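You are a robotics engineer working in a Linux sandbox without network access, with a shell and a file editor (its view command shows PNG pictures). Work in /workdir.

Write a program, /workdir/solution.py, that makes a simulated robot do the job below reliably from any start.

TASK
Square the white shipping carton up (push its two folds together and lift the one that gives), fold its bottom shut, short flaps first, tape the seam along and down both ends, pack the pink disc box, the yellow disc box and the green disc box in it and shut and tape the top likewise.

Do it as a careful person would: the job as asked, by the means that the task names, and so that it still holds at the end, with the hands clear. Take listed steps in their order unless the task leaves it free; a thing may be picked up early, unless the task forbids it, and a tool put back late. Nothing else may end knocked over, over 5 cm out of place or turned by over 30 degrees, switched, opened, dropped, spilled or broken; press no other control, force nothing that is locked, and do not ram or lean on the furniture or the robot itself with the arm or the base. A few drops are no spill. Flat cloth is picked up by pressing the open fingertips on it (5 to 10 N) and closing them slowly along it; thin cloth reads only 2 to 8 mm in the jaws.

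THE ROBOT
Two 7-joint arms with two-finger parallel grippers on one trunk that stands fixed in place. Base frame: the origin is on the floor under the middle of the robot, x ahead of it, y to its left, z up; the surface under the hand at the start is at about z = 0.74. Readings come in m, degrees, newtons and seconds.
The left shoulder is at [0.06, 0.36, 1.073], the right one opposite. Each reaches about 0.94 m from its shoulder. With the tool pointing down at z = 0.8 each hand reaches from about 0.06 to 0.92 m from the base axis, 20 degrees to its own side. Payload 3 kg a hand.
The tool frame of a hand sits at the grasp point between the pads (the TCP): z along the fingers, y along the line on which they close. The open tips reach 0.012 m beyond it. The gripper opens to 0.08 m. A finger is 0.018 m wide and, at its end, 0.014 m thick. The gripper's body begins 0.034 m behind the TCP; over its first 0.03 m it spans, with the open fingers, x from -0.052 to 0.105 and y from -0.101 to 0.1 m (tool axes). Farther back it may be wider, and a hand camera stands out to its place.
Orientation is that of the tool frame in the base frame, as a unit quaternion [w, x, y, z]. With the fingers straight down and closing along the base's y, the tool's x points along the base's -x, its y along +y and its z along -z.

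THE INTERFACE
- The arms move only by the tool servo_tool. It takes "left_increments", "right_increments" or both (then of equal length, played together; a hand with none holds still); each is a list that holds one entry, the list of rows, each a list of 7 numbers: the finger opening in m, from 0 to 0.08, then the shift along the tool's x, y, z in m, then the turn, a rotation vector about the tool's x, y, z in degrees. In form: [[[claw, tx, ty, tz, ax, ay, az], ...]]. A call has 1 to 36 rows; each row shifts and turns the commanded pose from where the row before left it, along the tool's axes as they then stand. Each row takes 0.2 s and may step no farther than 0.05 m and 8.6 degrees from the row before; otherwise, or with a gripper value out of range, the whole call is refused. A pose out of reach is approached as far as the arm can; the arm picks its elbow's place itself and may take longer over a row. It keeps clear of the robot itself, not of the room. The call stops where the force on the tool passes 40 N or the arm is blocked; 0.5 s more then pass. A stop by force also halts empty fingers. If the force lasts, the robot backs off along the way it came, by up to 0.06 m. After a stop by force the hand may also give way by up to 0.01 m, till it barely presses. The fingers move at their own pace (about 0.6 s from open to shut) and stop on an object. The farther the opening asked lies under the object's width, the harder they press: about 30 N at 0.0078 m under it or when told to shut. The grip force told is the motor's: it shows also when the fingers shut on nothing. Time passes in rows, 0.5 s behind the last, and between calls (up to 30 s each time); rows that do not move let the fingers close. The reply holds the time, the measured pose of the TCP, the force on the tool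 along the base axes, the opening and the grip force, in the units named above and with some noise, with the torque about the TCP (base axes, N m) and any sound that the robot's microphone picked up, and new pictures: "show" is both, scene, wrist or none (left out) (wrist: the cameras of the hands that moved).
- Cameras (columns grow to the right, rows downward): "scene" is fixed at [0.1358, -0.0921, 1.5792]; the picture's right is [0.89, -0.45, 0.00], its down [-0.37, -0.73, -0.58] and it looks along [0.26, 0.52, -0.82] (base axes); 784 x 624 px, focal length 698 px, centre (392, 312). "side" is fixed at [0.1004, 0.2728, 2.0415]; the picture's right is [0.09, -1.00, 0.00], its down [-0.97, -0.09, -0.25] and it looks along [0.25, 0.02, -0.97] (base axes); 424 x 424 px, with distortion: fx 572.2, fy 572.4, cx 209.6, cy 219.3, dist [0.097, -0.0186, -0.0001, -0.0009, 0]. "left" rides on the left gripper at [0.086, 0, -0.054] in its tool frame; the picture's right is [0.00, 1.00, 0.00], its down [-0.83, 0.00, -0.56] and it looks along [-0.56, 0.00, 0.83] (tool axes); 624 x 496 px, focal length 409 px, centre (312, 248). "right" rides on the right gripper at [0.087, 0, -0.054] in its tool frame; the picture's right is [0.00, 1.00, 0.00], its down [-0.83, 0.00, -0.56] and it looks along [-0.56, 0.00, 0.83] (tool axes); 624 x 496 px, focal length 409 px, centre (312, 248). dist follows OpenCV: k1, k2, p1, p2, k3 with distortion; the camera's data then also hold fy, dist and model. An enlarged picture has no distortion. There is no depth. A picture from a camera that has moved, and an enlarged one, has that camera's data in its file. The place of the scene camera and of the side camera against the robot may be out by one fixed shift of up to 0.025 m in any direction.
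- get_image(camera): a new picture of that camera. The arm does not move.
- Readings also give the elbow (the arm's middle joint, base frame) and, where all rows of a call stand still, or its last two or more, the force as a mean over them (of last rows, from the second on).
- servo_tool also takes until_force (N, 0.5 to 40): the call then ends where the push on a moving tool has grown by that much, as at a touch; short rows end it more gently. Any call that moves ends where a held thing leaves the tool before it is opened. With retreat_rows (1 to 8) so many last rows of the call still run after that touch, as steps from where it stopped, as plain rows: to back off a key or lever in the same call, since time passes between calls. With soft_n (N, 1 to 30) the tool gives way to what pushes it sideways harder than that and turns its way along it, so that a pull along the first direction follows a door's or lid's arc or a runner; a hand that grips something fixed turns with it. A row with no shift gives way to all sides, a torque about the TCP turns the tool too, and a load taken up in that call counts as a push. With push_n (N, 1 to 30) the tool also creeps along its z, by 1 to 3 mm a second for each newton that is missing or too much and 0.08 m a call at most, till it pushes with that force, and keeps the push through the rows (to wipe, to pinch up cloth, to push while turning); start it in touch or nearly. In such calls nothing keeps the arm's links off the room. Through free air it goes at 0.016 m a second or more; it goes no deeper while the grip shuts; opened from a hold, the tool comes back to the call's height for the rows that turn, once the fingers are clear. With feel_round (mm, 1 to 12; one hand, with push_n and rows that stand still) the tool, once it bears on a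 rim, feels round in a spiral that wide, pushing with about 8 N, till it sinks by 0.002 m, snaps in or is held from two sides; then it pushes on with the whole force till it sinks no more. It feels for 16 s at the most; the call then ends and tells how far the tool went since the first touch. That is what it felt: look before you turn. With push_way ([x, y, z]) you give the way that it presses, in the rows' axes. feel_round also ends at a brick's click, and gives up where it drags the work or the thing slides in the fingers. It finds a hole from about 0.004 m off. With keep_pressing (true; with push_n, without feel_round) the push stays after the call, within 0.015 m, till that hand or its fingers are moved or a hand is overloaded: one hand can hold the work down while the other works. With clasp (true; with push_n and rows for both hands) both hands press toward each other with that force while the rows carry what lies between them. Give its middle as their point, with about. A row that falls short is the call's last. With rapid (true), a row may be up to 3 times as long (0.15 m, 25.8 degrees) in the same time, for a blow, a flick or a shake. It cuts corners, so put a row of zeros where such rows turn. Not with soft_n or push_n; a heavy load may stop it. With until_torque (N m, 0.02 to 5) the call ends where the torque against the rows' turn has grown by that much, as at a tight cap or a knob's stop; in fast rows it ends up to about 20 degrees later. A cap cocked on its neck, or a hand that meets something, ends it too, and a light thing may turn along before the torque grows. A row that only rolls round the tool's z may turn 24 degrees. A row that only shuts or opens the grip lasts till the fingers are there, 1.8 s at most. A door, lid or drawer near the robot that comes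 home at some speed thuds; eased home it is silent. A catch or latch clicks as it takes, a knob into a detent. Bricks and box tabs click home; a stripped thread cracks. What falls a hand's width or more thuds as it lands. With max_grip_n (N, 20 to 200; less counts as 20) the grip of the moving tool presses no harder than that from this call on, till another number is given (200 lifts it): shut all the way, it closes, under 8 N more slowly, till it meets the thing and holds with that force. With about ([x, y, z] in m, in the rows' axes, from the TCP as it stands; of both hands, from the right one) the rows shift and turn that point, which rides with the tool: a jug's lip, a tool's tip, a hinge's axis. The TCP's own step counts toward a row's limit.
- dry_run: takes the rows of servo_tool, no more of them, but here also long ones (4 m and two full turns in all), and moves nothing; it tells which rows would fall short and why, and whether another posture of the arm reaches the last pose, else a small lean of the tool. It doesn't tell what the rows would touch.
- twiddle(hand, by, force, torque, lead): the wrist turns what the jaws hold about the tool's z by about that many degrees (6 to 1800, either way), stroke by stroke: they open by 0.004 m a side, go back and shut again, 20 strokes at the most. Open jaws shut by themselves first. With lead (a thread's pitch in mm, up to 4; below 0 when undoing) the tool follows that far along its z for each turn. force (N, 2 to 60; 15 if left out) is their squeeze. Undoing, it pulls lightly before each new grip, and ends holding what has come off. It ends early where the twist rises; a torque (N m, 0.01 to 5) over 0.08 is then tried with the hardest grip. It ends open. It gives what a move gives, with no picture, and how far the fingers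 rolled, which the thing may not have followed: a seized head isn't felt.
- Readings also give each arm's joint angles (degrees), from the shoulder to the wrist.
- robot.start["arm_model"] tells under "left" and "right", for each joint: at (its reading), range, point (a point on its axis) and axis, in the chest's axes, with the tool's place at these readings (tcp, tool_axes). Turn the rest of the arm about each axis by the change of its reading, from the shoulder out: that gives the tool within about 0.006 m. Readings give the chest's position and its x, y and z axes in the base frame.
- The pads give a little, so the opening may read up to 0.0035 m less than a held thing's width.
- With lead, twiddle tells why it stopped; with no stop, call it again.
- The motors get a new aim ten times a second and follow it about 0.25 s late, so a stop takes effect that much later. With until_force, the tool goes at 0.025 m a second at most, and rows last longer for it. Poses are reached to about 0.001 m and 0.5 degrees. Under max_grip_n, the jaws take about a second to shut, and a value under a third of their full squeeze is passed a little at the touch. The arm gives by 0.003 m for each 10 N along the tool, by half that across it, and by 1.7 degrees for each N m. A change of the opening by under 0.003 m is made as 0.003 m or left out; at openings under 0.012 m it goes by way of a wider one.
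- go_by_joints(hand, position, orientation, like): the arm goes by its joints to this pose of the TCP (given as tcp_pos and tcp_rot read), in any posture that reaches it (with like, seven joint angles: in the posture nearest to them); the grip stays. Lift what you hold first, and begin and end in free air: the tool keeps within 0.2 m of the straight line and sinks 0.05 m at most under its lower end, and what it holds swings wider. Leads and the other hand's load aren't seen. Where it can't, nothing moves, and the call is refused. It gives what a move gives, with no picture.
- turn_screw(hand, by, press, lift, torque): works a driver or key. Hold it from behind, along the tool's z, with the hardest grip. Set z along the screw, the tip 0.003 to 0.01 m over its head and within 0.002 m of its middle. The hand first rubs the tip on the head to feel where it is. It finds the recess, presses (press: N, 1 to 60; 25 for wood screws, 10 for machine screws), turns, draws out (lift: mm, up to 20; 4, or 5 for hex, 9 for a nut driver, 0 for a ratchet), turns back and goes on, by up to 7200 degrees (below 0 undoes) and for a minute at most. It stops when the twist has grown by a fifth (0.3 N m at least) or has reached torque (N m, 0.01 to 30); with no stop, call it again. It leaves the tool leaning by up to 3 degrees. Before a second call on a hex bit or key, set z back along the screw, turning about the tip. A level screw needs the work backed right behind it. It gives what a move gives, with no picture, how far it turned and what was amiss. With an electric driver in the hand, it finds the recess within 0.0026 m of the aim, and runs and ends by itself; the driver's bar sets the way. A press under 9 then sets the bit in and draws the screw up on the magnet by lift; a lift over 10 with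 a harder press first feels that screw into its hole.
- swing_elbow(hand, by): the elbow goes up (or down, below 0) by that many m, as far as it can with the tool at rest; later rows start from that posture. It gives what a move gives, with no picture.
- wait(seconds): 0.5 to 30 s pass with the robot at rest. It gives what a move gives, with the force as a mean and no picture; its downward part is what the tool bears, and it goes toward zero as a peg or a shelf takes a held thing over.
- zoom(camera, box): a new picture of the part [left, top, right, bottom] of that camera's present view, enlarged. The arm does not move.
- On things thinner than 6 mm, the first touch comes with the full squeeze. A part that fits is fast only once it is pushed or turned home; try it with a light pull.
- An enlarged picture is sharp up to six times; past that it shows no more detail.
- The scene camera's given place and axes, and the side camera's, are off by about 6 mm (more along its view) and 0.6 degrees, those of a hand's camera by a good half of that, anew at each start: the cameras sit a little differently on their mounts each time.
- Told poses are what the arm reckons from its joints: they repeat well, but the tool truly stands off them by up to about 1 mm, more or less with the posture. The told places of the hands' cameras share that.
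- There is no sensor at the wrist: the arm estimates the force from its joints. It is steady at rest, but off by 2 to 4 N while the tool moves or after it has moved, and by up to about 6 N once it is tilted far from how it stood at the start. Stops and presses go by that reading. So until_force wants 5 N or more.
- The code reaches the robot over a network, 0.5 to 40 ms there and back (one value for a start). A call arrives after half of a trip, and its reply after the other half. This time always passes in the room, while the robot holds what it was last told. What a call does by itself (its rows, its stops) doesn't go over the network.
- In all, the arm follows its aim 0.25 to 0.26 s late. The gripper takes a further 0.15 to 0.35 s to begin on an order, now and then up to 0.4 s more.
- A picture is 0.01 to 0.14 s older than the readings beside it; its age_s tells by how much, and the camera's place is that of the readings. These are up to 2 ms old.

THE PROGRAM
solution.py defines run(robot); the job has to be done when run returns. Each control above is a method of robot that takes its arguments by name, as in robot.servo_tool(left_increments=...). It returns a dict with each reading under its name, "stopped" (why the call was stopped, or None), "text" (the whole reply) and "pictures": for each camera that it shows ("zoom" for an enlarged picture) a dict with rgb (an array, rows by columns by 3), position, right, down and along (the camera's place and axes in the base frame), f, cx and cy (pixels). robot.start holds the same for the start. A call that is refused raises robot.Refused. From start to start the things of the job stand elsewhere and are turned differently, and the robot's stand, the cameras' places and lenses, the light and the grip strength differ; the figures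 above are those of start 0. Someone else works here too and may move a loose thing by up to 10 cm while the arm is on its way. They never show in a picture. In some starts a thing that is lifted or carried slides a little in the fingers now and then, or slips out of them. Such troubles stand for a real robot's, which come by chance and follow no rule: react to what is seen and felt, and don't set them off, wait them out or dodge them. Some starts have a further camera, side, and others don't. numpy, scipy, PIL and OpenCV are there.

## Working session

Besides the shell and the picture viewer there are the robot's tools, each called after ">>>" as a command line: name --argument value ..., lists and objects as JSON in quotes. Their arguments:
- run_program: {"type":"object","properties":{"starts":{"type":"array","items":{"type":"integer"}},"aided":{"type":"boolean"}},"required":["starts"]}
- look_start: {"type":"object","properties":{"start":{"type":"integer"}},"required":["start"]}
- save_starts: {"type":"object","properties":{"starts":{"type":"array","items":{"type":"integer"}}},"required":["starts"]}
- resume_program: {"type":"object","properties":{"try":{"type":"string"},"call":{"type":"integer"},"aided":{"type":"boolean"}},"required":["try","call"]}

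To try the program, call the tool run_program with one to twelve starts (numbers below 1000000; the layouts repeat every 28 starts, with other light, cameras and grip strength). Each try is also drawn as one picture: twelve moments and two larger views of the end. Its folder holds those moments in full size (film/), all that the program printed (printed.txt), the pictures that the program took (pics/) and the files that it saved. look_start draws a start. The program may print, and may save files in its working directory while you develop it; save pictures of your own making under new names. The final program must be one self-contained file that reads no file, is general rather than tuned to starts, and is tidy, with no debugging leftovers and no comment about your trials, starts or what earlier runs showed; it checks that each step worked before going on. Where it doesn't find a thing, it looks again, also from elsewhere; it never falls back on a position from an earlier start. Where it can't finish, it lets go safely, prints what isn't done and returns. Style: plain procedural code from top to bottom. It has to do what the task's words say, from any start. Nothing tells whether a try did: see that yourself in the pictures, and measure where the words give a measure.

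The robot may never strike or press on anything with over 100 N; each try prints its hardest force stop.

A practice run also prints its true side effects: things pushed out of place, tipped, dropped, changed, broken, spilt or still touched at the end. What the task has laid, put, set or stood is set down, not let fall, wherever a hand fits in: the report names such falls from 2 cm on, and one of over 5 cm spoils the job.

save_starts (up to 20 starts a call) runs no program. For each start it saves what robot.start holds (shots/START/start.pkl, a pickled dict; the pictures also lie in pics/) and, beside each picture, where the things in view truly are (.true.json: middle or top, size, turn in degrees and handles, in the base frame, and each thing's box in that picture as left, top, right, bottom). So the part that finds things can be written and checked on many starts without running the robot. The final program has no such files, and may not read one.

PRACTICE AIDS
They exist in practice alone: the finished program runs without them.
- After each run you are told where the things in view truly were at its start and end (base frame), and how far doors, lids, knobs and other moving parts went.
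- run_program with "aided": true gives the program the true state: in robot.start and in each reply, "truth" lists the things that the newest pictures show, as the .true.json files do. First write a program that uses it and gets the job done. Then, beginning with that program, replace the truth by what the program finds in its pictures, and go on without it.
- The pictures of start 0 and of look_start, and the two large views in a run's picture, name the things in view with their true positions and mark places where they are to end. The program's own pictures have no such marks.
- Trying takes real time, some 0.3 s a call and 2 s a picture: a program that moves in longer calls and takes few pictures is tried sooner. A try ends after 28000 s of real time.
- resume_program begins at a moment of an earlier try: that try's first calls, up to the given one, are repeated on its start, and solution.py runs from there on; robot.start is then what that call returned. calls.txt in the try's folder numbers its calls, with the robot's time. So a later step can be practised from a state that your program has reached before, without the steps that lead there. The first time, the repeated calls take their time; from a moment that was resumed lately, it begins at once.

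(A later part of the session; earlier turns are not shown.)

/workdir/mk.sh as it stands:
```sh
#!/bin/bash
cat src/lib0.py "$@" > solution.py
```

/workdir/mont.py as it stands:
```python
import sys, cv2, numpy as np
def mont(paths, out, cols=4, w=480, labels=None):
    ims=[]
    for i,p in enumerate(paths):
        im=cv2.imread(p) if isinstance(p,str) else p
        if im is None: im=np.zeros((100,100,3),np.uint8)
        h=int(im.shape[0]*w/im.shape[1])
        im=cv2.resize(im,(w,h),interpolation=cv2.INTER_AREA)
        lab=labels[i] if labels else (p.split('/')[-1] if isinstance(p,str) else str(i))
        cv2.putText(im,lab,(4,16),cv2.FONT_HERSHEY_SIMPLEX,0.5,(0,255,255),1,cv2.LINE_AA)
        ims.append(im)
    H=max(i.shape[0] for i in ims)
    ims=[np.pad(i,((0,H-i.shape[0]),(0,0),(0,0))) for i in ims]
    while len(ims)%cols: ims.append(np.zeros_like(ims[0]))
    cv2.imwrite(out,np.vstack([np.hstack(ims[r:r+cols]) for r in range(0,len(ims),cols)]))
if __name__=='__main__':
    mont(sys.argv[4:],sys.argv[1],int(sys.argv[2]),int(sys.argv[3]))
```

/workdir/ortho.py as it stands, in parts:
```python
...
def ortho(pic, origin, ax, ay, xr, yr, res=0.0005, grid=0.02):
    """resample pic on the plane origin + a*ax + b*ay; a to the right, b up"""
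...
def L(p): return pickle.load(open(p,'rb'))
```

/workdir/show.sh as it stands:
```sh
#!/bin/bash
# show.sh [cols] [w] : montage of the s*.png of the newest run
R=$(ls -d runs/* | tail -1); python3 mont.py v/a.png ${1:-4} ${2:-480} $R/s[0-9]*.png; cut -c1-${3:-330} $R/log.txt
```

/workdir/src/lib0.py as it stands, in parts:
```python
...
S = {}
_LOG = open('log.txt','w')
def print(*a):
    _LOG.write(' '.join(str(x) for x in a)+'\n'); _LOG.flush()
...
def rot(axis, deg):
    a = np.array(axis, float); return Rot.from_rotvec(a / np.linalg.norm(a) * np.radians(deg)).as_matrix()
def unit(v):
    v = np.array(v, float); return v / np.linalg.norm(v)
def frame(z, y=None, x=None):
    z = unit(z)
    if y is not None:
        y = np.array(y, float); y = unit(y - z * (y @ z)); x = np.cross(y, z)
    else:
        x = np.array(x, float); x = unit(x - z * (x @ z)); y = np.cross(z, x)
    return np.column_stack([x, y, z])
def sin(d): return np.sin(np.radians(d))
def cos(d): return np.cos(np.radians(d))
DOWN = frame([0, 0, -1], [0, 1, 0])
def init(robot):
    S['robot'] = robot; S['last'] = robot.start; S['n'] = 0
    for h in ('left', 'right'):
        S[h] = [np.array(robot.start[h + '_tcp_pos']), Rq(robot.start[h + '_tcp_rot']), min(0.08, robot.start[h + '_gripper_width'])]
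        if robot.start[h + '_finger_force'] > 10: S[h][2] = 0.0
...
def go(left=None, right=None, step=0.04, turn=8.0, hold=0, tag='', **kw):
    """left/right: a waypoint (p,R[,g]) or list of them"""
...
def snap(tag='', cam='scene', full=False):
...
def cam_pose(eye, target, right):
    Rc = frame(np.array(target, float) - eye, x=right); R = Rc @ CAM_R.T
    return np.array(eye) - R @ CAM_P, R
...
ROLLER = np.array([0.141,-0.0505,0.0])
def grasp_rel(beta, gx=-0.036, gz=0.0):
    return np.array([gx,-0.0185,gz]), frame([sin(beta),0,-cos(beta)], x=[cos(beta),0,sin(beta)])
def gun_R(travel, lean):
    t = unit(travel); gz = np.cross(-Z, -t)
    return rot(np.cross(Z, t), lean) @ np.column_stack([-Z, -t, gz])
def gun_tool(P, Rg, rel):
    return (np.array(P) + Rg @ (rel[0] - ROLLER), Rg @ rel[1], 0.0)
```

View /workdir/v/a.png

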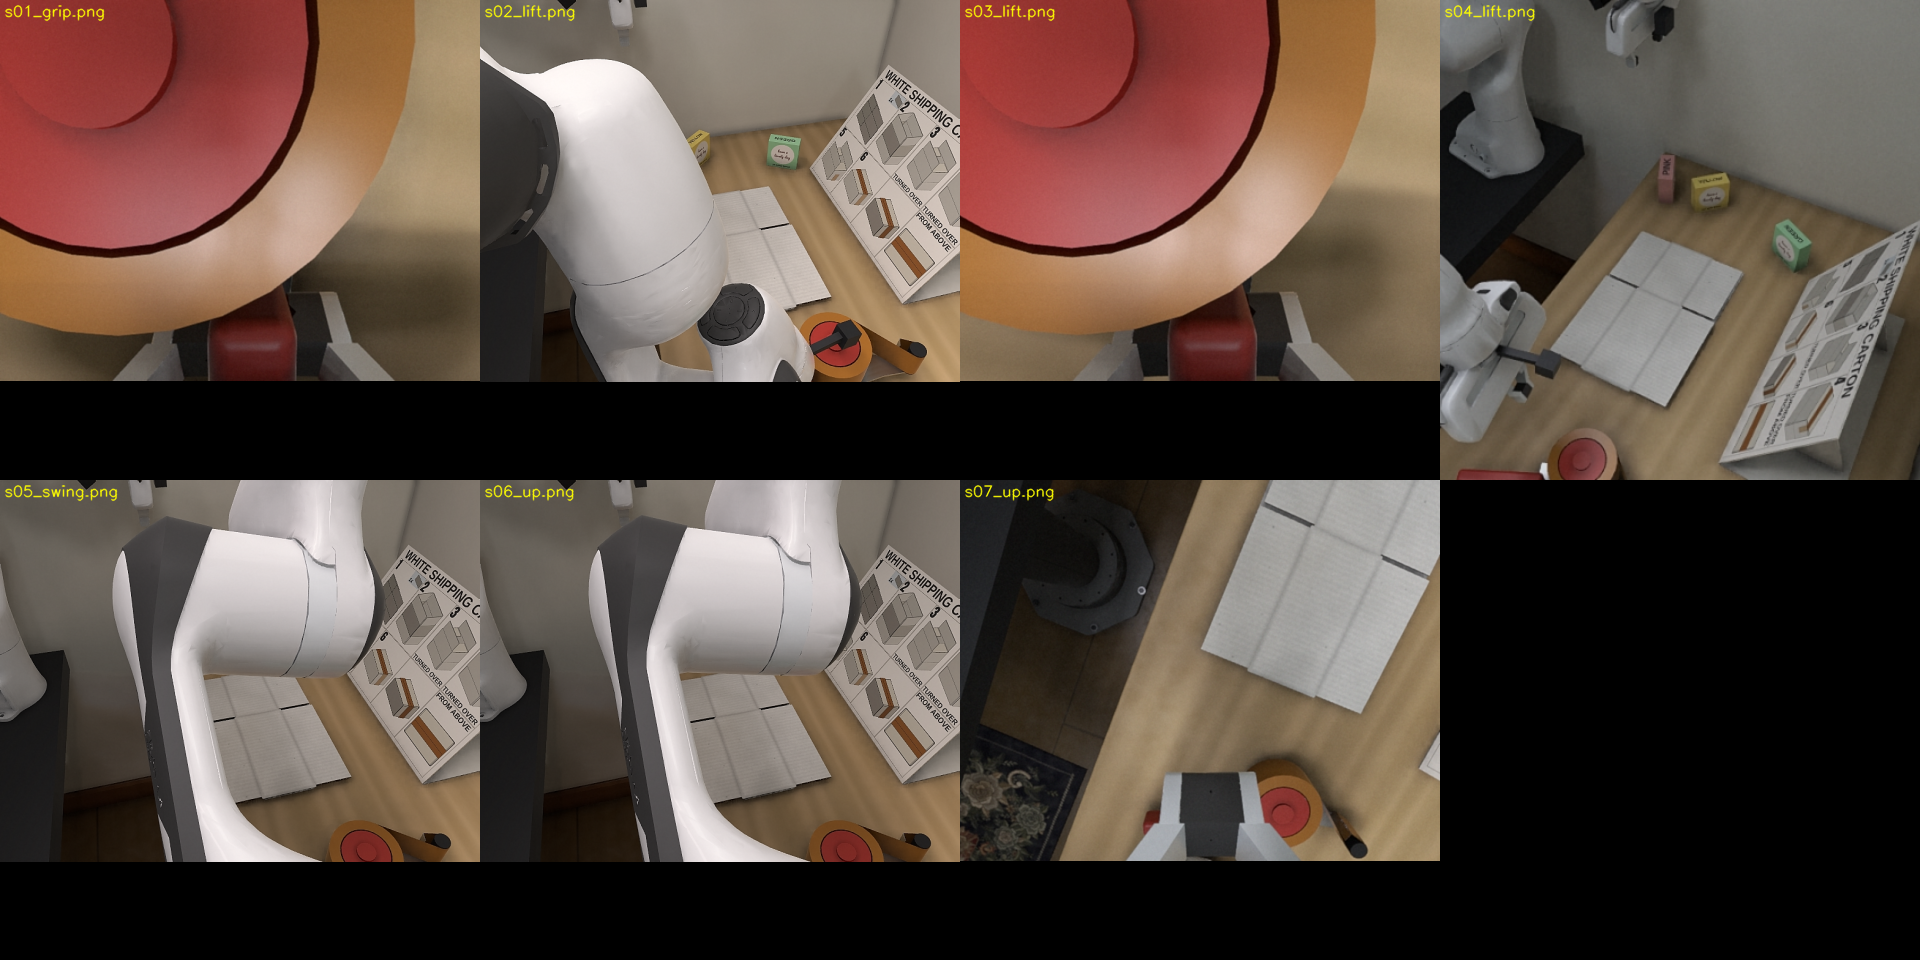

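```bash
cd /workdir; cat > kin.py <<'EOF'
import numpy as np, pickle
from scipy.spatial.transform import Rotation as Rot
import os
_src=open('/workdir/src/lib0.py').read().replace("open('log.txt','w')","open('/dev/null','w')")
_p=print
exec(_src); print=_p
AM = pickle.load(open('/workdir/shots/0/start.pkl','rb'))['arm_model']
CH = np.array([0,0,1.073])
def rodr(a,t):
    K=np.array([[0,-a[2],a[1]],[a[2],0,-a[0]],[-a[1],a[0],0]]); return np.eye(3)+np.sin(t)*K+(1-np.cos(t))*K@K
def fk(h,q):
    m=AM[h]; R=np.eye(3); t=np.zeros(3); pts=[]; axs=[]
    for i in range(7):
        a=unit(m['axis'][i]); p=np.array(m['point'][i])
        pts.append(R@p+t+CH); axs.append(R@a)
        Ri=rodr(a,np.radians(q[i]-m['at'][i])); t=t+R@(p-Ri@p); R=R@Ri
    return R@np.array(m['tcp'])+t+CH, R@np.array(m['tool_axes']).T, np.array(pts), np.array(axs)
def ik(h,p,R,q0,it=60,null=0.05):
    rg=np.array(AM[h]['range']); q=np.array(q0,float); mid=rg.mean(1); half=(rg[:,1]-rg[:,0])/2
    for k in range(it):
        pp,RR,pts,axs=fk(h,q)
        e=np.r_[p-pp, 0.3*Rot.from_matrix(R@RR.T).as_rotvec()]
        J=np.vstack([np.cross(axs,pp-pts).T,0.3*axs.T])
        Ji=J.T@np.linalg.inv(J@J.T+1e-4*np.eye(6))
        s=(q-mid)/half; g=-(s**5*3+0.1*s*np.array([0.3,0,1.5,0,0.3,0,0]))
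        dq=Ji@e+(np.eye(7)-Ji@J)@g*(null if k<it-5 else 0)
        dq*=min(1,0.3/np.abs(dq).max()) if np.abs(dq).max()>0 else 0
        q=np.clip(q+np.degrees(dq),rg[:,0],rg[:,1])
    pp,RR,pts,axs=fk(h,q)
    return q, np.linalg.norm(p-pp)+0.3*np.linalg.norm(Rot.from_matrix(R@RR.T).as_rotvec()), pts
def track(h,wps,q0,verbose=True):
    q=np.array(q0,float); p0,R0,_,_=fk(h,q); rg=np.array(AM[h]['range'])
    for wp in wps:
        p,R=np.array(wp[0]),wp[1]; rv=Rot.from_matrix(R0.T@R).as_rotvec()
        n=int(max(1,np.linalg.norm(p-p0)/0.03,np.linalg.norm(rv)/0.12)); worst=0; mm=999; fast=0
        for i in range(1,n+1):
            qn,e,pts=ik(h,p0+(p-p0)*i/n,R0@Rot.from_rotvec(rv*i/n).as_matrix(),q,12); fast=max(fast,np.abs(qn-q).max()); q=qn
            worst=max(worst,e); mm=min(mm,np.minimum(q-rg[:,0],rg[:,1]-q).min())
        if verbose: print('  q',np.round(q).astype(int).tolist(),'err %.4f margin %.0f maxdq %.0f'%(worst,mm,fast),'elbow',np.round(pts[3],2),'wrist',np.round(pts[4],2))
        p0,R0=p,R
    return q
EOF
python3 - <<'EOF'
from kin import *
print(fk('right',[42, 37, -32, 139, -40, -22, -129])[0])
for beta in (25,0):
  for yaw in (180,135,90):
    print('beta',beta,'travel yaw',yaw)
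    rel=grasp_rel(beta); G=np.array([0.589,-0.186,0.769]); Rg=rot(Z,10); p,R=G+Rg@rel[0],Rg@rel[1]
    t=np.array([cos(yaw),sin(yaw),0]); C=np.array([0.57,0.15,0.91])
    w=[(p+0.2*Z,rot(Z,100)@DOWN),(p+0.1*Z,R),(p,R),(p+0.25*Z,R),gun_tool(C-0.12*t+0.05*Z,gun_R(t,0),rel),gun_tool(C-0.112*t-0.05*Z,gun_R(t,0),rel),gun_tool(C+0.1*t+0.012*Z,gun_R(t,0),rel),gun_tool(C+0.112*t-0.05*Z,gun_R(t,55),rel),gun_tool(C+0.13*t-0.1*Z,gun_R(t,90),rel)]
    track('right',w,AM['right']['at'])
EOF
```

```text
[ 0.56077292 -0.21520556  0.769865  ]
beta 25 travel yaw 180
  q [17, 3, 0, 131, 0, 46, -83] err 0.0000 margin 43 maxdq 9 elbow [ 0.15 -0.33  1.38] wrist [ 0.47 -0.24  1.18]
  q [18, 15, -10, 142, -59, -4, -122] err 0.0000 margin 29 maxdq 10 elbow [ 0.22 -0.32  1.36] wrist [ 0.44 -0.31  1.04]
  q [49, 41, -40, 137, -51, -26, -115] err 0.0000 margin 7 maxdq 21 elbow [ 0.27 -0.2   1.27] wrist [ 0.45 -0.31  0.94]
  q [-2, -9, 19, 147, 0, 18, -172] err 0.0000 margin 13 maxdq 18 elbow [ 0.09 -0.33  1.4 ] wrist [ 0.4  -0.25  1.17]
  q [14, 43, 26, 67, 53, 49, -90] err 0.0000 margin 33 maxdq 6 elbow [ 0.31 -0.26  1.26] wrist [ 0.63 -0.04  1.22]
  q [13, 47, 28, 74, 58, 43, -101] err 0.0000 margin 52 maxdq 4 elbow [ 0.33 -0.26  1.24] wrist [ 0.63 -0.03  1.14]
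  q [5, 12, 41, 115, 85, 35, -115] err 0.0000 margin 58 maxdq 8 elbow [ 0.18 -0.3   1.37] wrist [ 0.42 -0.02  1.22]
  q [44, 4, 17, 139, 164, 39, -209] err 0.1060 margin 0 maxdq 19 elbow [ 0.12 -0.27  1.38] wrist [ 0.26 -0.01  1.12]
  q [150, 63, -58, 149, 164, 63, -209] err 0.3525 margin 0 maxdq 37 elbow [-0.16 -0.15  1.18] wrist [ 0.12 -0.04  0.92]
beta 25 travel yaw 135
  q [17, 3, 0, 131, 0, 46, -83] err 0.0000 margin 43 maxdq 9 elbow [ 0.15 -0.33  1.38] wrist [ 0.47 -0.24  1.18]
  q [18, 15, -10, 142, -59, -4, -122] err 0.0000 margin 29 maxdq 10 elbow [ 0.22 -0.32  1.36] wrist [ 0.44 -0.31  1.04]
  q [49, 41, -40, 137, -51, -26, -115] err 0.0000 margin 7 maxdq 21 elbow [ 0.27 -0.2   1.27] wrist [ 0.45 -0.31  0.94]
  q [-2, -9, 19, 147, 0, 18, -172] err 0.0000 margin 13 maxdq 18 elbow [ 0.09 -0.33  1.4 ] wrist [ 0.4  -0.25  1.17]
  q [21, 18, 19, 99, 105, 3, -113] err 0.0000 margin 30 maxdq 8 elbow [ 0.21 -0.27  1.35] wrist [ 0.5  -0.02  1.26]
  q [35, 24, 1, 100, 136, 11, -141] err 0.0000 margin 28 maxdq 14 elbow [ 0.23 -0.24  1.33] wrist [ 0.52 -0.02  1.19]
  q [100, 30, -50, 98, 138, 3, -114] err 0.0000 margin 18 maxdq 11 elbow [ 0.09 -0.15  1.32] wrist [0.34 0.13 1.22]
  q [104, 68, -42, 67, 117, -33, -116] err 0.0226 margin 0 maxdq 14 elbow [ 0.04 -0.04  1.13] wrist [0.18 0.3  0.99]
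  q [95, 91, -24, 46, 87, -33, -125] err 0.2366 margin 0 maxdq 27 elbow [ 0.07 -0.04  0.99] wrist [0.12 0.29 0.79]
beta 25 travel yaw 90
  q [17, 3, 0, 131, 0, 46, -83] err 0.0000 margin 43 maxdq 9 elbow [ 0.15 -0.33  1.38] wrist [ 0.47 -0.24  1.18]
  q [18, 15, -10, 142, -59, -4, -122] err 0.0000 margin 29 maxdq 10 elbow [ 0.22 -0.32  1.36] wrist [ 0.44 -0.31  1.04]
  q [49, 41, -40, 137, -51, -26, -115] err 0.0000 margin 7 maxdq 21 elbow [ 0.27 -0.2   1.27] wrist [ 0.45 -0.31  0.94]
  q [-2, -9, 19, 147, 0, 18, -172] err 0.0000 margin 13 maxdq 18 elbow [ 0.09 -0.33  1.4 ] wrist [ 0.4  -0.25  1.17]
  q [29, -3, 10, 125, -92, 35, -209] err 0.2038 margin 0 maxdq 8 elbow [ 0.11 -0.32  1.39] wrist [ 0.4  -0.08  1.25]
  q [35, 7, 6, 126, -106, 38, -209] err 0.1730 margin 0 maxdq 5 elbow [ 0.15 -0.28  1.38] wrist [ 0.41 -0.06  1.17]
  q [47, 28, 12, 91, -84, 53, -209] err 0.2303 margin 0 maxdq 7 elbow [ 0.2  -0.19  1.32] wrist [0.39 0.13 1.21]
  q [64, 75, 15, 29, -90, 87, -209] err 0.6247 margin 0 maxdq 22 elbow [ 0.19 -0.06  1.08] wrist [0.34 0.3  1.07]
  q [67, 84, 12, 29, -98, 95, -209] err 0.8462 margin 0 maxdq 3 elbow [ 0.17 -0.06  1.02] wrist [0.3  0.31 0.95]
beta 0 travel yaw 180
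  q [17, 3, 0, 131, 0, 46, -83] err 0.0000 margin 43 maxdq 9 elbow [ 0.15 -0.33  1.38] wrist [ 0.47 -0.24  1.18]
  q [4, 15, 12, 134, -6, 32, -169] err 0.0000 margin 40 maxdq 7 elbow [ 0.22 -0.33  1.36] wrist [ 0.47 -0.24  1.08]
  q [0, 30, 14, 131, -19, 21, -159] err 0.0000 margin 41 maxdq 5 elbow [ 0.29 -0.34  1.31] wrist [ 0.48 -0.26  0.98]
  q [-19, -2, 36, 128, 1, 53, -174] err 0.0000 margin 35 maxdq 5 elbow [ 0.13 -0.33  1.39] wrist [ 0.47 -0.23  1.23]
  q [-2, 52, 50, 72, 69, 45, -115] err 0.0000 margin 39 maxdq 6 elbow [ 0.34 -0.31  1.23] wrist [ 0.64 -0.06  1.17]
  q [-2, 58, 48, 75, 72, 45, -125] err 0.0000 margin 41 maxdq 4 elbow [ 0.36 -0.31  1.19] wrist [ 0.64 -0.06  1.09]
  q [-24, 32, 71, 117, 104, 40, -148] err 0.0000 margin 45 maxdq 8 elbow [ 0.27 -0.37  1.33] wrist [ 0.46 -0.06  1.17]
  q [20, 12, 32, 141, 136, 65, -209] err 0.0579 margin 0 maxdq 17 elbow [ 0.17 -0.28  1.37] wrist [ 0.31 -0.06  1.07]
  q [130, 59, -54, 147, 164, 96, -209] err 0.2091 margin 0 maxdq 37 elbow [-0.08 -0.09  1.2 ] wrist [ 0.19 -0.06  0.91]
beta 0 travel yaw 135
  q [17, 3, 0, 131, 0, 46, -83] err 0.0000 margin 43 maxdq 9 elbow [ 0.15 -0.33  1.38] wrist [ 0.47 -0.24  1.18]
  q [4, 15, 12, 134, -6, 32, -169] err 0.0000 margin 40 maxdq 7 elbow [ 0.22 -0.33  1.36] wrist [ 0.47 -0.24  1.08]
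  q [0, 30, 14, 131, -19, 21, -159] err 0.0000 margin 41 maxdq 5 elbow [ 0.29 -0.34  1.31] wrist [ 0.48 -0.26  0.98]
  q [-19, -2, 36, 128, 1, 53, -174] err 0.0000 margin 35 maxdq 5 elbow [ 0.13 -0.33  1.39] wrist [ 0.47 -0.23  1.23]
  q [0, 18, 34, 107, 157, 32, -170] err 0.0000 margin 7 maxdq 11 elbow [ 0.22 -0.31  1.35] wrist [ 0.52 -0.09  1.22]
  q [11, 24, 22, 111, 160, 44, -175] err 0.0000 margin 4 maxdq 5 elbow [ 0.25 -0.29  1.33] wrist [ 0.52 -0.09  1.12]
  q [43, 15, 8, 114, 164, 39, -190] err 0.1638 margin 0 maxdq 5 elbow [ 0.17 -0.24  1.36] wrist [0.38 0.04 1.18]
  q [126, 72, -73, 99, 164, 25, -195] err 0.2735 margin 0 maxdq 26 elbow [-0.06 -0.06  1.15] wrist [0.22 0.2  1.05]
  q [125, 99, -96, 81, 164, -2, -126] err 0.4186 margin 0 maxdq 67 elbow [-0.05 -0.06  1.03] wrist [0.16 0.27 1.05]
beta 0 travel yaw 90
  q [17, 3, 0, 131, 0, 46, -83] err 0.0000 margin 43 maxdq 9 elbow [ 0.15 -0.33  1.38] wrist [ 0.47 -0.24  1.18]
  q [4, 15, 12, 134, -6, 32, -169] err 0.0000 margin 40 maxdq 7 elbow [ 0.22 -0.33  1.36] wrist [ 0.47 -0.24  1.08]
  q [0, 30, 14, 131, -19, 21, -159] err 0.0000 margin 41 maxdq 5 elbow [ 0.29 -0.34  1.31] wrist [ 0.48 -0.26  0.98]
  q [-19, -2, 36, 128, 1, 53, -174] err 0.0000 margin 35 maxdq 5 elbow [ 0.13 -0.33  1.39] wrist [ 0.47 -0.23  1.23]
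  q [6, 0, 39, 130, -123, 57, -209] err 0.0564 margin 0 maxdq 6 elbow [ 0.12 -0.3   1.39] wrist [ 0.36 -0.06  1.2 ]
  q [24, 12, 24, 132, -129, 69, -209] err 0.0432 margin 0 maxdq 7 elbow [ 0.18 -0.27  1.37] wrist [ 0.36 -0.04  1.11]
  q [87, 35, -36, 94, -95, 52, -209] err 0.1026 margin 0 maxdq 11 elbow [ 0.12 -0.13  1.29] wrist [0.36 0.15 1.16]
  q [69, 81, -14, 26, -83, 63, -209] err 0.5271 margin 0 maxdq 19 elbow [ 0.2  -0.06  1.05] wrist [0.36 0.29 1.02]
  q [70, 98, -28, 12, -64, 66, -209] err 0.8073 margin 0 maxdq 23 elbow [ 0.2  -0.09  0.96] wrist [0.33 0.28 0.91]
```

```bash
cd /workdir; python3 - <<'EOF'
from ortho import *
from scipy.spatial.transform import Rotation as Ro
M=Ro.from_euler('z',-4,degrees=True).as_matrix(); G=np.array([0.47,-0.081,0.74])
a=ortho(L('runs/003_start0/gun_side.pkl'),G+M@[0,-0.0295,0],M[:,0],[0,0,1],(-0.12,0.17),(-0.02,0.08),0.00025,0.01)
b=ortho(L('runs/003_start0/gun_side2.pkl'),G+M@[0,-0.0295,0],M[:,0],[0,0,1],(-0.12,0.17),(-0.02,0.08),0.00025,0.01)
cv2.imwrite('v/a.png',np.vstack([a,b]))
EOF
```

```text
(no output)
```

View /workdir/v/a.png

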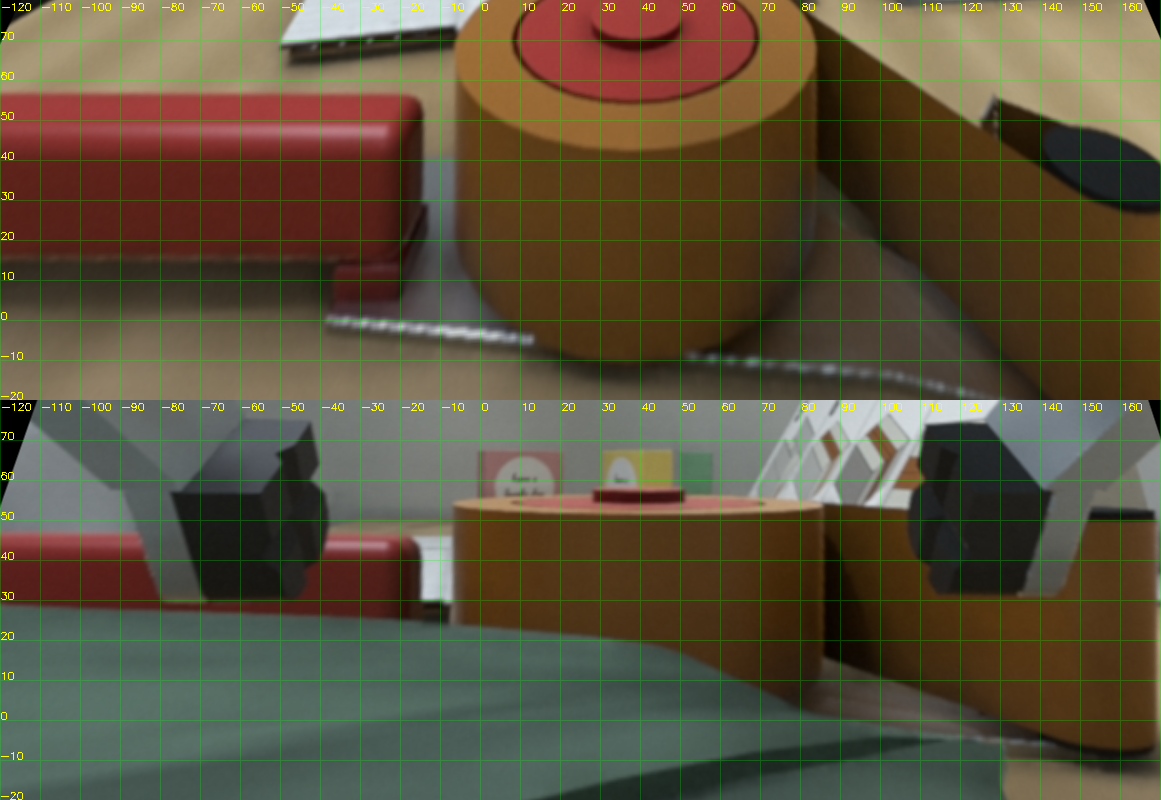

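```bash
cd /workdir; python3 - <<'EOF'
s=open('src/lib0.py').read()
s=s.replace("""def grasp_rel(beta, gx=-0.036, gz=0.0):
    return np.array([gx,-0.0185,gz]), frame([sin(beta),0,-cos(beta)], x=[cos(beta),0,sin(beta)])""","""def grasp_rel(beta, gx=-0.036, gz=0.002, sgn=-1):
    return np.array([gx,-0.0185,gz]), frame([sin(beta),0,-cos(beta)], x=sgn*np.array([cos(beta),0,sin(beta)]))""")
open('src/lib0.py','w').write(s)
EOF
cat > src/e2.py <<'EOF'
def run(robot):
    init(robot); S['watch']=('red tape gun',); S['joints']=1
    G = np.array([0.589,-0.186,0.769]); Rg = rot(Z,10)
    rel = grasp_rel(12, gx=-0.035)
    p, R = G + Rg@rel[0], Rg@rel[1]
    go(cam_pose([0.42,0.40,0.95],[0.58,0.15,0.76],[-0.8,-0.5,0]) if 0 else ([0.4,0.42,1.1],DOWN), (p+0.1*Z, R, 0.045))
    go(right=(p, R), step=0.015, tag='at')
    go(right=(p,R,0.0), hold=4, tag='grip')
    go(right=(p+0.03*Z,R), step=0.005, hold=2, tag='lift'); snap('lift','right')
    go(right=(p+0.2*Z,R), step=0.012, tag='lift'); snap('lift','side')
    t = unit([-1,0,0])
    go(right=gun_tool([0.65,0.10,0.85], gun_R(t,0), rel), turn=4, tag='up', hold=2); snap('up','side'); snap('up','right')
    go(left=cam_pose([0.40,0.30,0.90],[0.60,0.10,0.76],[-1,1,0])); snap('up','left')
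    go(right=gun_tool([0.65,0.10,0.78], gun_R(t,0), rel), step=0.01, hold=2, tag='near')
    go(right=gun_tool([0.65,0.10,0.755], gun_R(t,0), rel), step=0.002, until_force=5, tag='touch'); snap('touch','left')
    p,R,_=S['right']
    go(right=(p-0.002*Z,R), hold=3, tag='press'); snap('press','left')
    for i in range(4):
        go(right=(p-0.002*Z+0.04*(i+1)*t,R), step=0.005, hold=2, tag='roll'); snap('roll','left')
    snap('roll','right')
EOF
./mk.sh src/e2.py
```

```text
(no output)
```

>>> run_program --starts '[22]' --aided true

```text
start 22: the program ran to its end; ended at 39 s after 26 calls; force stops 1, the hardest at 40 N; side effects: tape gun is still touched; picture: runs/012_start22/film.png
truly, at the start (base frame, m): white shipping carton middle [0.57, 0.19, 0.741], turned -90.0 degrees; disc box middle [0.439, 0.422, 0.778], turned 115.0 degrees; white shipping carton inside top [0.525, 0.19, 0.813], turned -90.0 degrees; disc box middle [0.542, 0.429, 0.778], turned 42.0 degrees; disc box middle [0.754, 0.37, 0.778], turned 150.0 degrees; white shipping carton back bottom flap middle [0.485, 0.05, 0.75], turned to 0.0 degrees (shut 90.0, open 0.0); white shipping carton right bottom flap middle [0.488, 0.02, 0.744], turned to -0.0 degrees (shut 90.0, open 0.0); white shipping carton back wall middle [0.57, 0.05, 0.75], turned to 178.0 degrees (shut 90.0, open 0.0); white shipping carton right wall middle [0.57, 0.02, 0.744], turned to 2.0 degrees (shut 90.0, open 0.0); white shipping carton back top flap middle [0.655, 0.05, 0.75], turned to 0.0 degrees (shut 90.0, open 0.0); white shipping carton right top flap middle [0.652, 0.02, 0.744], turned to -0.0 degrees (shut 90.0, open 0.0); red tape gun middle [0.589, -0.186, 0.769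], turned 10.0 degrees; white shipping carton front bottom flap middle [0.485, 0.19, 0.741], turned to 0.0 degrees (shut 90.0, open 0.0); white shipping carton left bottom flap middle [0.488, 0.22, 0.747], turned to 0.0 degrees (shut 90.0, open 0.0); white shipping carton left wall middle [0.57, 0.22, 0.747], turned to 2.0 degrees (shut 90.0, open 0.0); white shipping carton front top flap middle [0.655, 0.19, 0.741], turned to 0.0 degrees (shut 90.0, open 0.0)
truly, at the end (base frame, m): white shipping carton middle [0.57, 0.19, 0.742], turned -90.0 degrees; disc box middle [0.438, 0.424, 0.778], turned 115.0 degrees; white shipping carton inside top [0.525, 0.19, 0.813], turned -90.0 degrees; disc box middle [0.542, 0.429, 0.778], turned 42.0 degrees; disc box middle [0.754, 0.37, 0.778], turned 150.0 degrees; red tape gun middle [0.538, 0.101, 0.904], turned 175.0 degrees; white shipping carton left bottom flap middle [0.488, 0.22, 0.747], turned to 0.0 degrees (shut 90.0, open 0.0); white shipping carton front bottom flap middle [0.485, 0.19, 0.741], turned to 0.1 degrees (shut 90.0, open 0.0); white shipping carton left wall middle [0.57, 0.22, 0.747], turned to 2.0 degrees (shut 90.0, open 0.0); white shipping carton back bottom flap middle [0.485, 0.05, 0.749], turned to 0.5 degrees (shut 90.0, open 0.0); white shipping carton back wall middle [0.57, 0.05, 0.75], turned to 178.0 degrees (shut 90.0, open 0.0); white shipping carton left top flap middle [0.652, 0.22, 0.747], turned to 0.0 degrees (shut 90.0, open 0.0); white shipping carton right bottom flap middle [0.488, 0.02, 0.744], turned to -0.0 degrees (shut 90.0, open 0.0); white shipping carton right wall middle [0.57, 0.02, 0.744], turned to 2.0 degrees (shut 90.0, open 0.0); white shipping carton front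 top flap middle [0.655, 0.19, 0.742], turned to 0.1 degrees (shut 90.0, open 0.0); white shipping carton back top flap middle [0.655, 0.05, 0.75], turned to 0.4 degrees (shut 90.0, open 0.0)
truly, parts that move: white shipping carton back bottom flap turns from 90 (shut) to 0 (open) degrees: 0 at the start, 0 to 0.5 on the way, 0.5 at the end; white shipping carton right bottom flap turns from 90 (shut) to 0 (open) degrees: -0 at the start, -0 to -0 on the way, -0 at the end; white shipping carton back wall turns from 90 (shut) to 0 (open) degrees: 178 at the start, 178 to 178 on the way, 178 at the end; white shipping carton right wall turns from 90 (shut) to 0 (open) degrees: 2 at the start, 2 to 2 on the way, 2 at the end; white shipping carton back top flap turns from 90 (shut) to 0 (open) degrees: 0 at the start, 0 to 0.5 on the way, 0.4 at the end; white shipping carton right top flap turns from 90 (shut) to 0 (open) degrees: -0 at the start, -0.1 to -0 on the way, -0 at the end; white shipping carton front bottom flap turns from 90 (shut) to 0 (open) degrees: 0 at the start, 0 to 0.1 on the way, 0.1 at the end; white shipping carton left bottom flap turns from 90 (shut) to 0 (open) degrees: 0 at the start, 0 to 0 on the way, 0 at the end
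```

```bash
cd /workdir; ./show.sh 4 480 | sed 's/ [a-z]\{2,3\}=-\?[0-9]\+//g'
```

```text
[] t=2.5 | L p=[0.4, 0.42, 1.1] e=[-0.2, 0.3, 0.5] F=[0.4, 0.3, 0.0] T=[-0.12, 0.07, 0.04] g=0.0801/0 q=[5, -39, -13, 150, -9, 69, -2] | R p=[0.557, -0.211, 0.871] e=[-0.4, -0.4, 0.4] F=[0.5, -0.3, 0.0] T=[-0.05, 0.26, 0.12] g=0.0451/0 q=[20, 12, -4, 142, -3, 14, 10]
[at] t=4.4 | R p=[0.558, -0.211, 0.771] e=[0.1, -0.3, 0.2] F=[-0.9, 0.6, 0.9] T=[-0.15, 0.11, 0.0] g=0.0451/0 q=[20, 29, -3, 138, -2, 1, 10]
[grip] t=6.5 | R p=[0.558, -0.21, 0.771] e=[-0.0, -0.2, 0.3] F=[-0.6, 2.0, 1.0] T=[-0.13, 0.32, 0.09] g=0.0218/31 q=[20, 29, -3, 138, -3, 1, 10]
[lift] t=8.7 | R p=[0.557, -0.21, 0.8] e=[-0.3, 0.3, -0.5] F=[-0.7, -0.1, -4.0] T=[-0.04, 0.39, -0.08] g=0.0218/30 q=[20, 24, -3, 140, -3, 5, 10]
   <lift> | red tape gun [0.589, -0.187, 0.798] yaw 10.0 tilt 0 [0.769, 0.828]
[lift] t=12.2 | R p=[0.558, -0.211, 0.971] e=[-0.2, -0.5, -0.1] F=[-0.6, 0.0, -3.8] T=[-0.28, 0.29, 0.09] g=0.0218/31 q=[20, -1, -3, 140, -3, 30, 10]
   <lift> | red tape gun [0.589, -0.188, 0.968] yaw 10.0 tilt 0 [0.938, 0.998]
[up] t=19.7 | R p=[0.682, 0.098, 1.025] e=[0.2, 0.1, -0.7] F=[0.2, -2.5, -5.4] T=[0.01, 0.3, 0.17] g=0.0218/31 q=[17, 37, 12, 90, 90, 58, 55]
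   <up> | red tape gun [0.699, 0.101, 0.991] yaw -162.0 tilt 90 [0.837, 1.144]
   <up> | red tape gun [0.699, 0.101, 0.991] yaw -153.0 tilt 90 [0.837, 1.144]
[] t=22.2 | L p=[0.486, 0.275, 0.867] e=[0.0, 0.0, 0.0] F=[3.6, -2.2, -1.3] T=[-0.04, 0.15, -0.14] g=0.0801/0 q=[26, 20, -36, 143, 84, 79, -53]
     !! stopped in row 9 (left hand): the force on the tool passed its limit at 40 N (the readings are from after the stop); the commanded pose is now the measured one
   <up> | red tape gun [0.699, 0.102, 0.991] yaw -177.0 tilt 90 [0.837, 1.145]
[near] t=24.6 | R p=[0.681, 0.098, 0.955] e=[-0.6, 0.1, -0.6] F=[1.0, -2.8, -5.3] T=[0.17, 0.31, 0.38] g=0.0218/31 q=[16, 43, 13, 89, 92, 57, 49]
[touch] t=27.5 | R p=[0.682, 0.098, 0.939] e=[0.0, 0.0, 0.0] F=[-0.1, -2.3, -5.2] T=[0.4, 0.3, 0.13] g=0.0218/32 q=[16, 45, 13, 88, 92, 57, 48]
     !! stopped in row 12 (right hand): the force on the tool changed by as much as was asked; the commanded pose now lies on the row's line, as far along as the tool got
   <touch> | red tape gun [0.699, 0.101, 0.904] yaw -171.0 tilt 90 [0.75, 1.058]
[press] t=28.9 | R p=[0.681, 0.099, 0.939] e=[-0.9, 0.1, 1.8] F=[1.0, -2.5, 0.0] T=[0.35, 0.42, 0.14] g=0.0218/31 q=[16, 45, 13, 88, 92, 57, 48]
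   <press> | red tape gun [0.699, 0.101, 0.904] yaw -171.0 tilt 90 [0.75, 1.058]
[roll] t=31.4 | R p=[0.642, 0.098, 0.939] e=[-0.1, -0.7, 2.1] F=[0.8, -1.6, 4.3] T=[0.03, 0.41, 0.21] g=0.0218/32 q=[15, 40, 15, 97, 95, 56, 43]
   <roll> | red tape gun [0.659, 0.101, 0.904] yaw 165.0 tilt 90 [0.75, 1.058]
[roll] t=34.0 | R p=[0.602, 0.098, 0.939] e=[-0.5, 0.0, 2.0] F=[1.9, -2.1, 4.4] T=[0.16, 0.39, 0.33] g=0.0218/31 q=[15, 35, 16, 105, 99, 55, 39]
   <roll> | red tape gun [0.619, 0.101, 0.904] yaw 171.0 tilt 90 [0.75, 1.058]
[roll] t=36.5 | R p=[0.562, 0.098, 0.939] e=[-0.3, -0.1, 2.0] F=[2.1, -3.2, 5.4] T=[0.06, 0.44, 0.18] g=0.0218/31 q=[15, 31, 18, 113, 103, 55, 35]
   <roll> | red tape gun [0.579, 0.101, 0.904] yaw 176.0 tilt 90 [0.75, 1.058]
[roll] t=39.1 | R p=[0.521, 0.098, 0.939] e=[-1.4, -0.3, 1.8] F=[1.8, -1.2, 1.7] T=[0.14, 0.45, 0.37] g=0.0218/30 q=[15, 27, 20, 120, 107, 55, 31]
   <roll> | red tape gun [0.538, 0.101, 0.904] yaw 175.0 tilt 90 [0.75, 1.058]
   <roll> | red tape gun [0.538, 0.101, 0.904] yaw 175.0 tilt 90 [0.75, 1.058]
```

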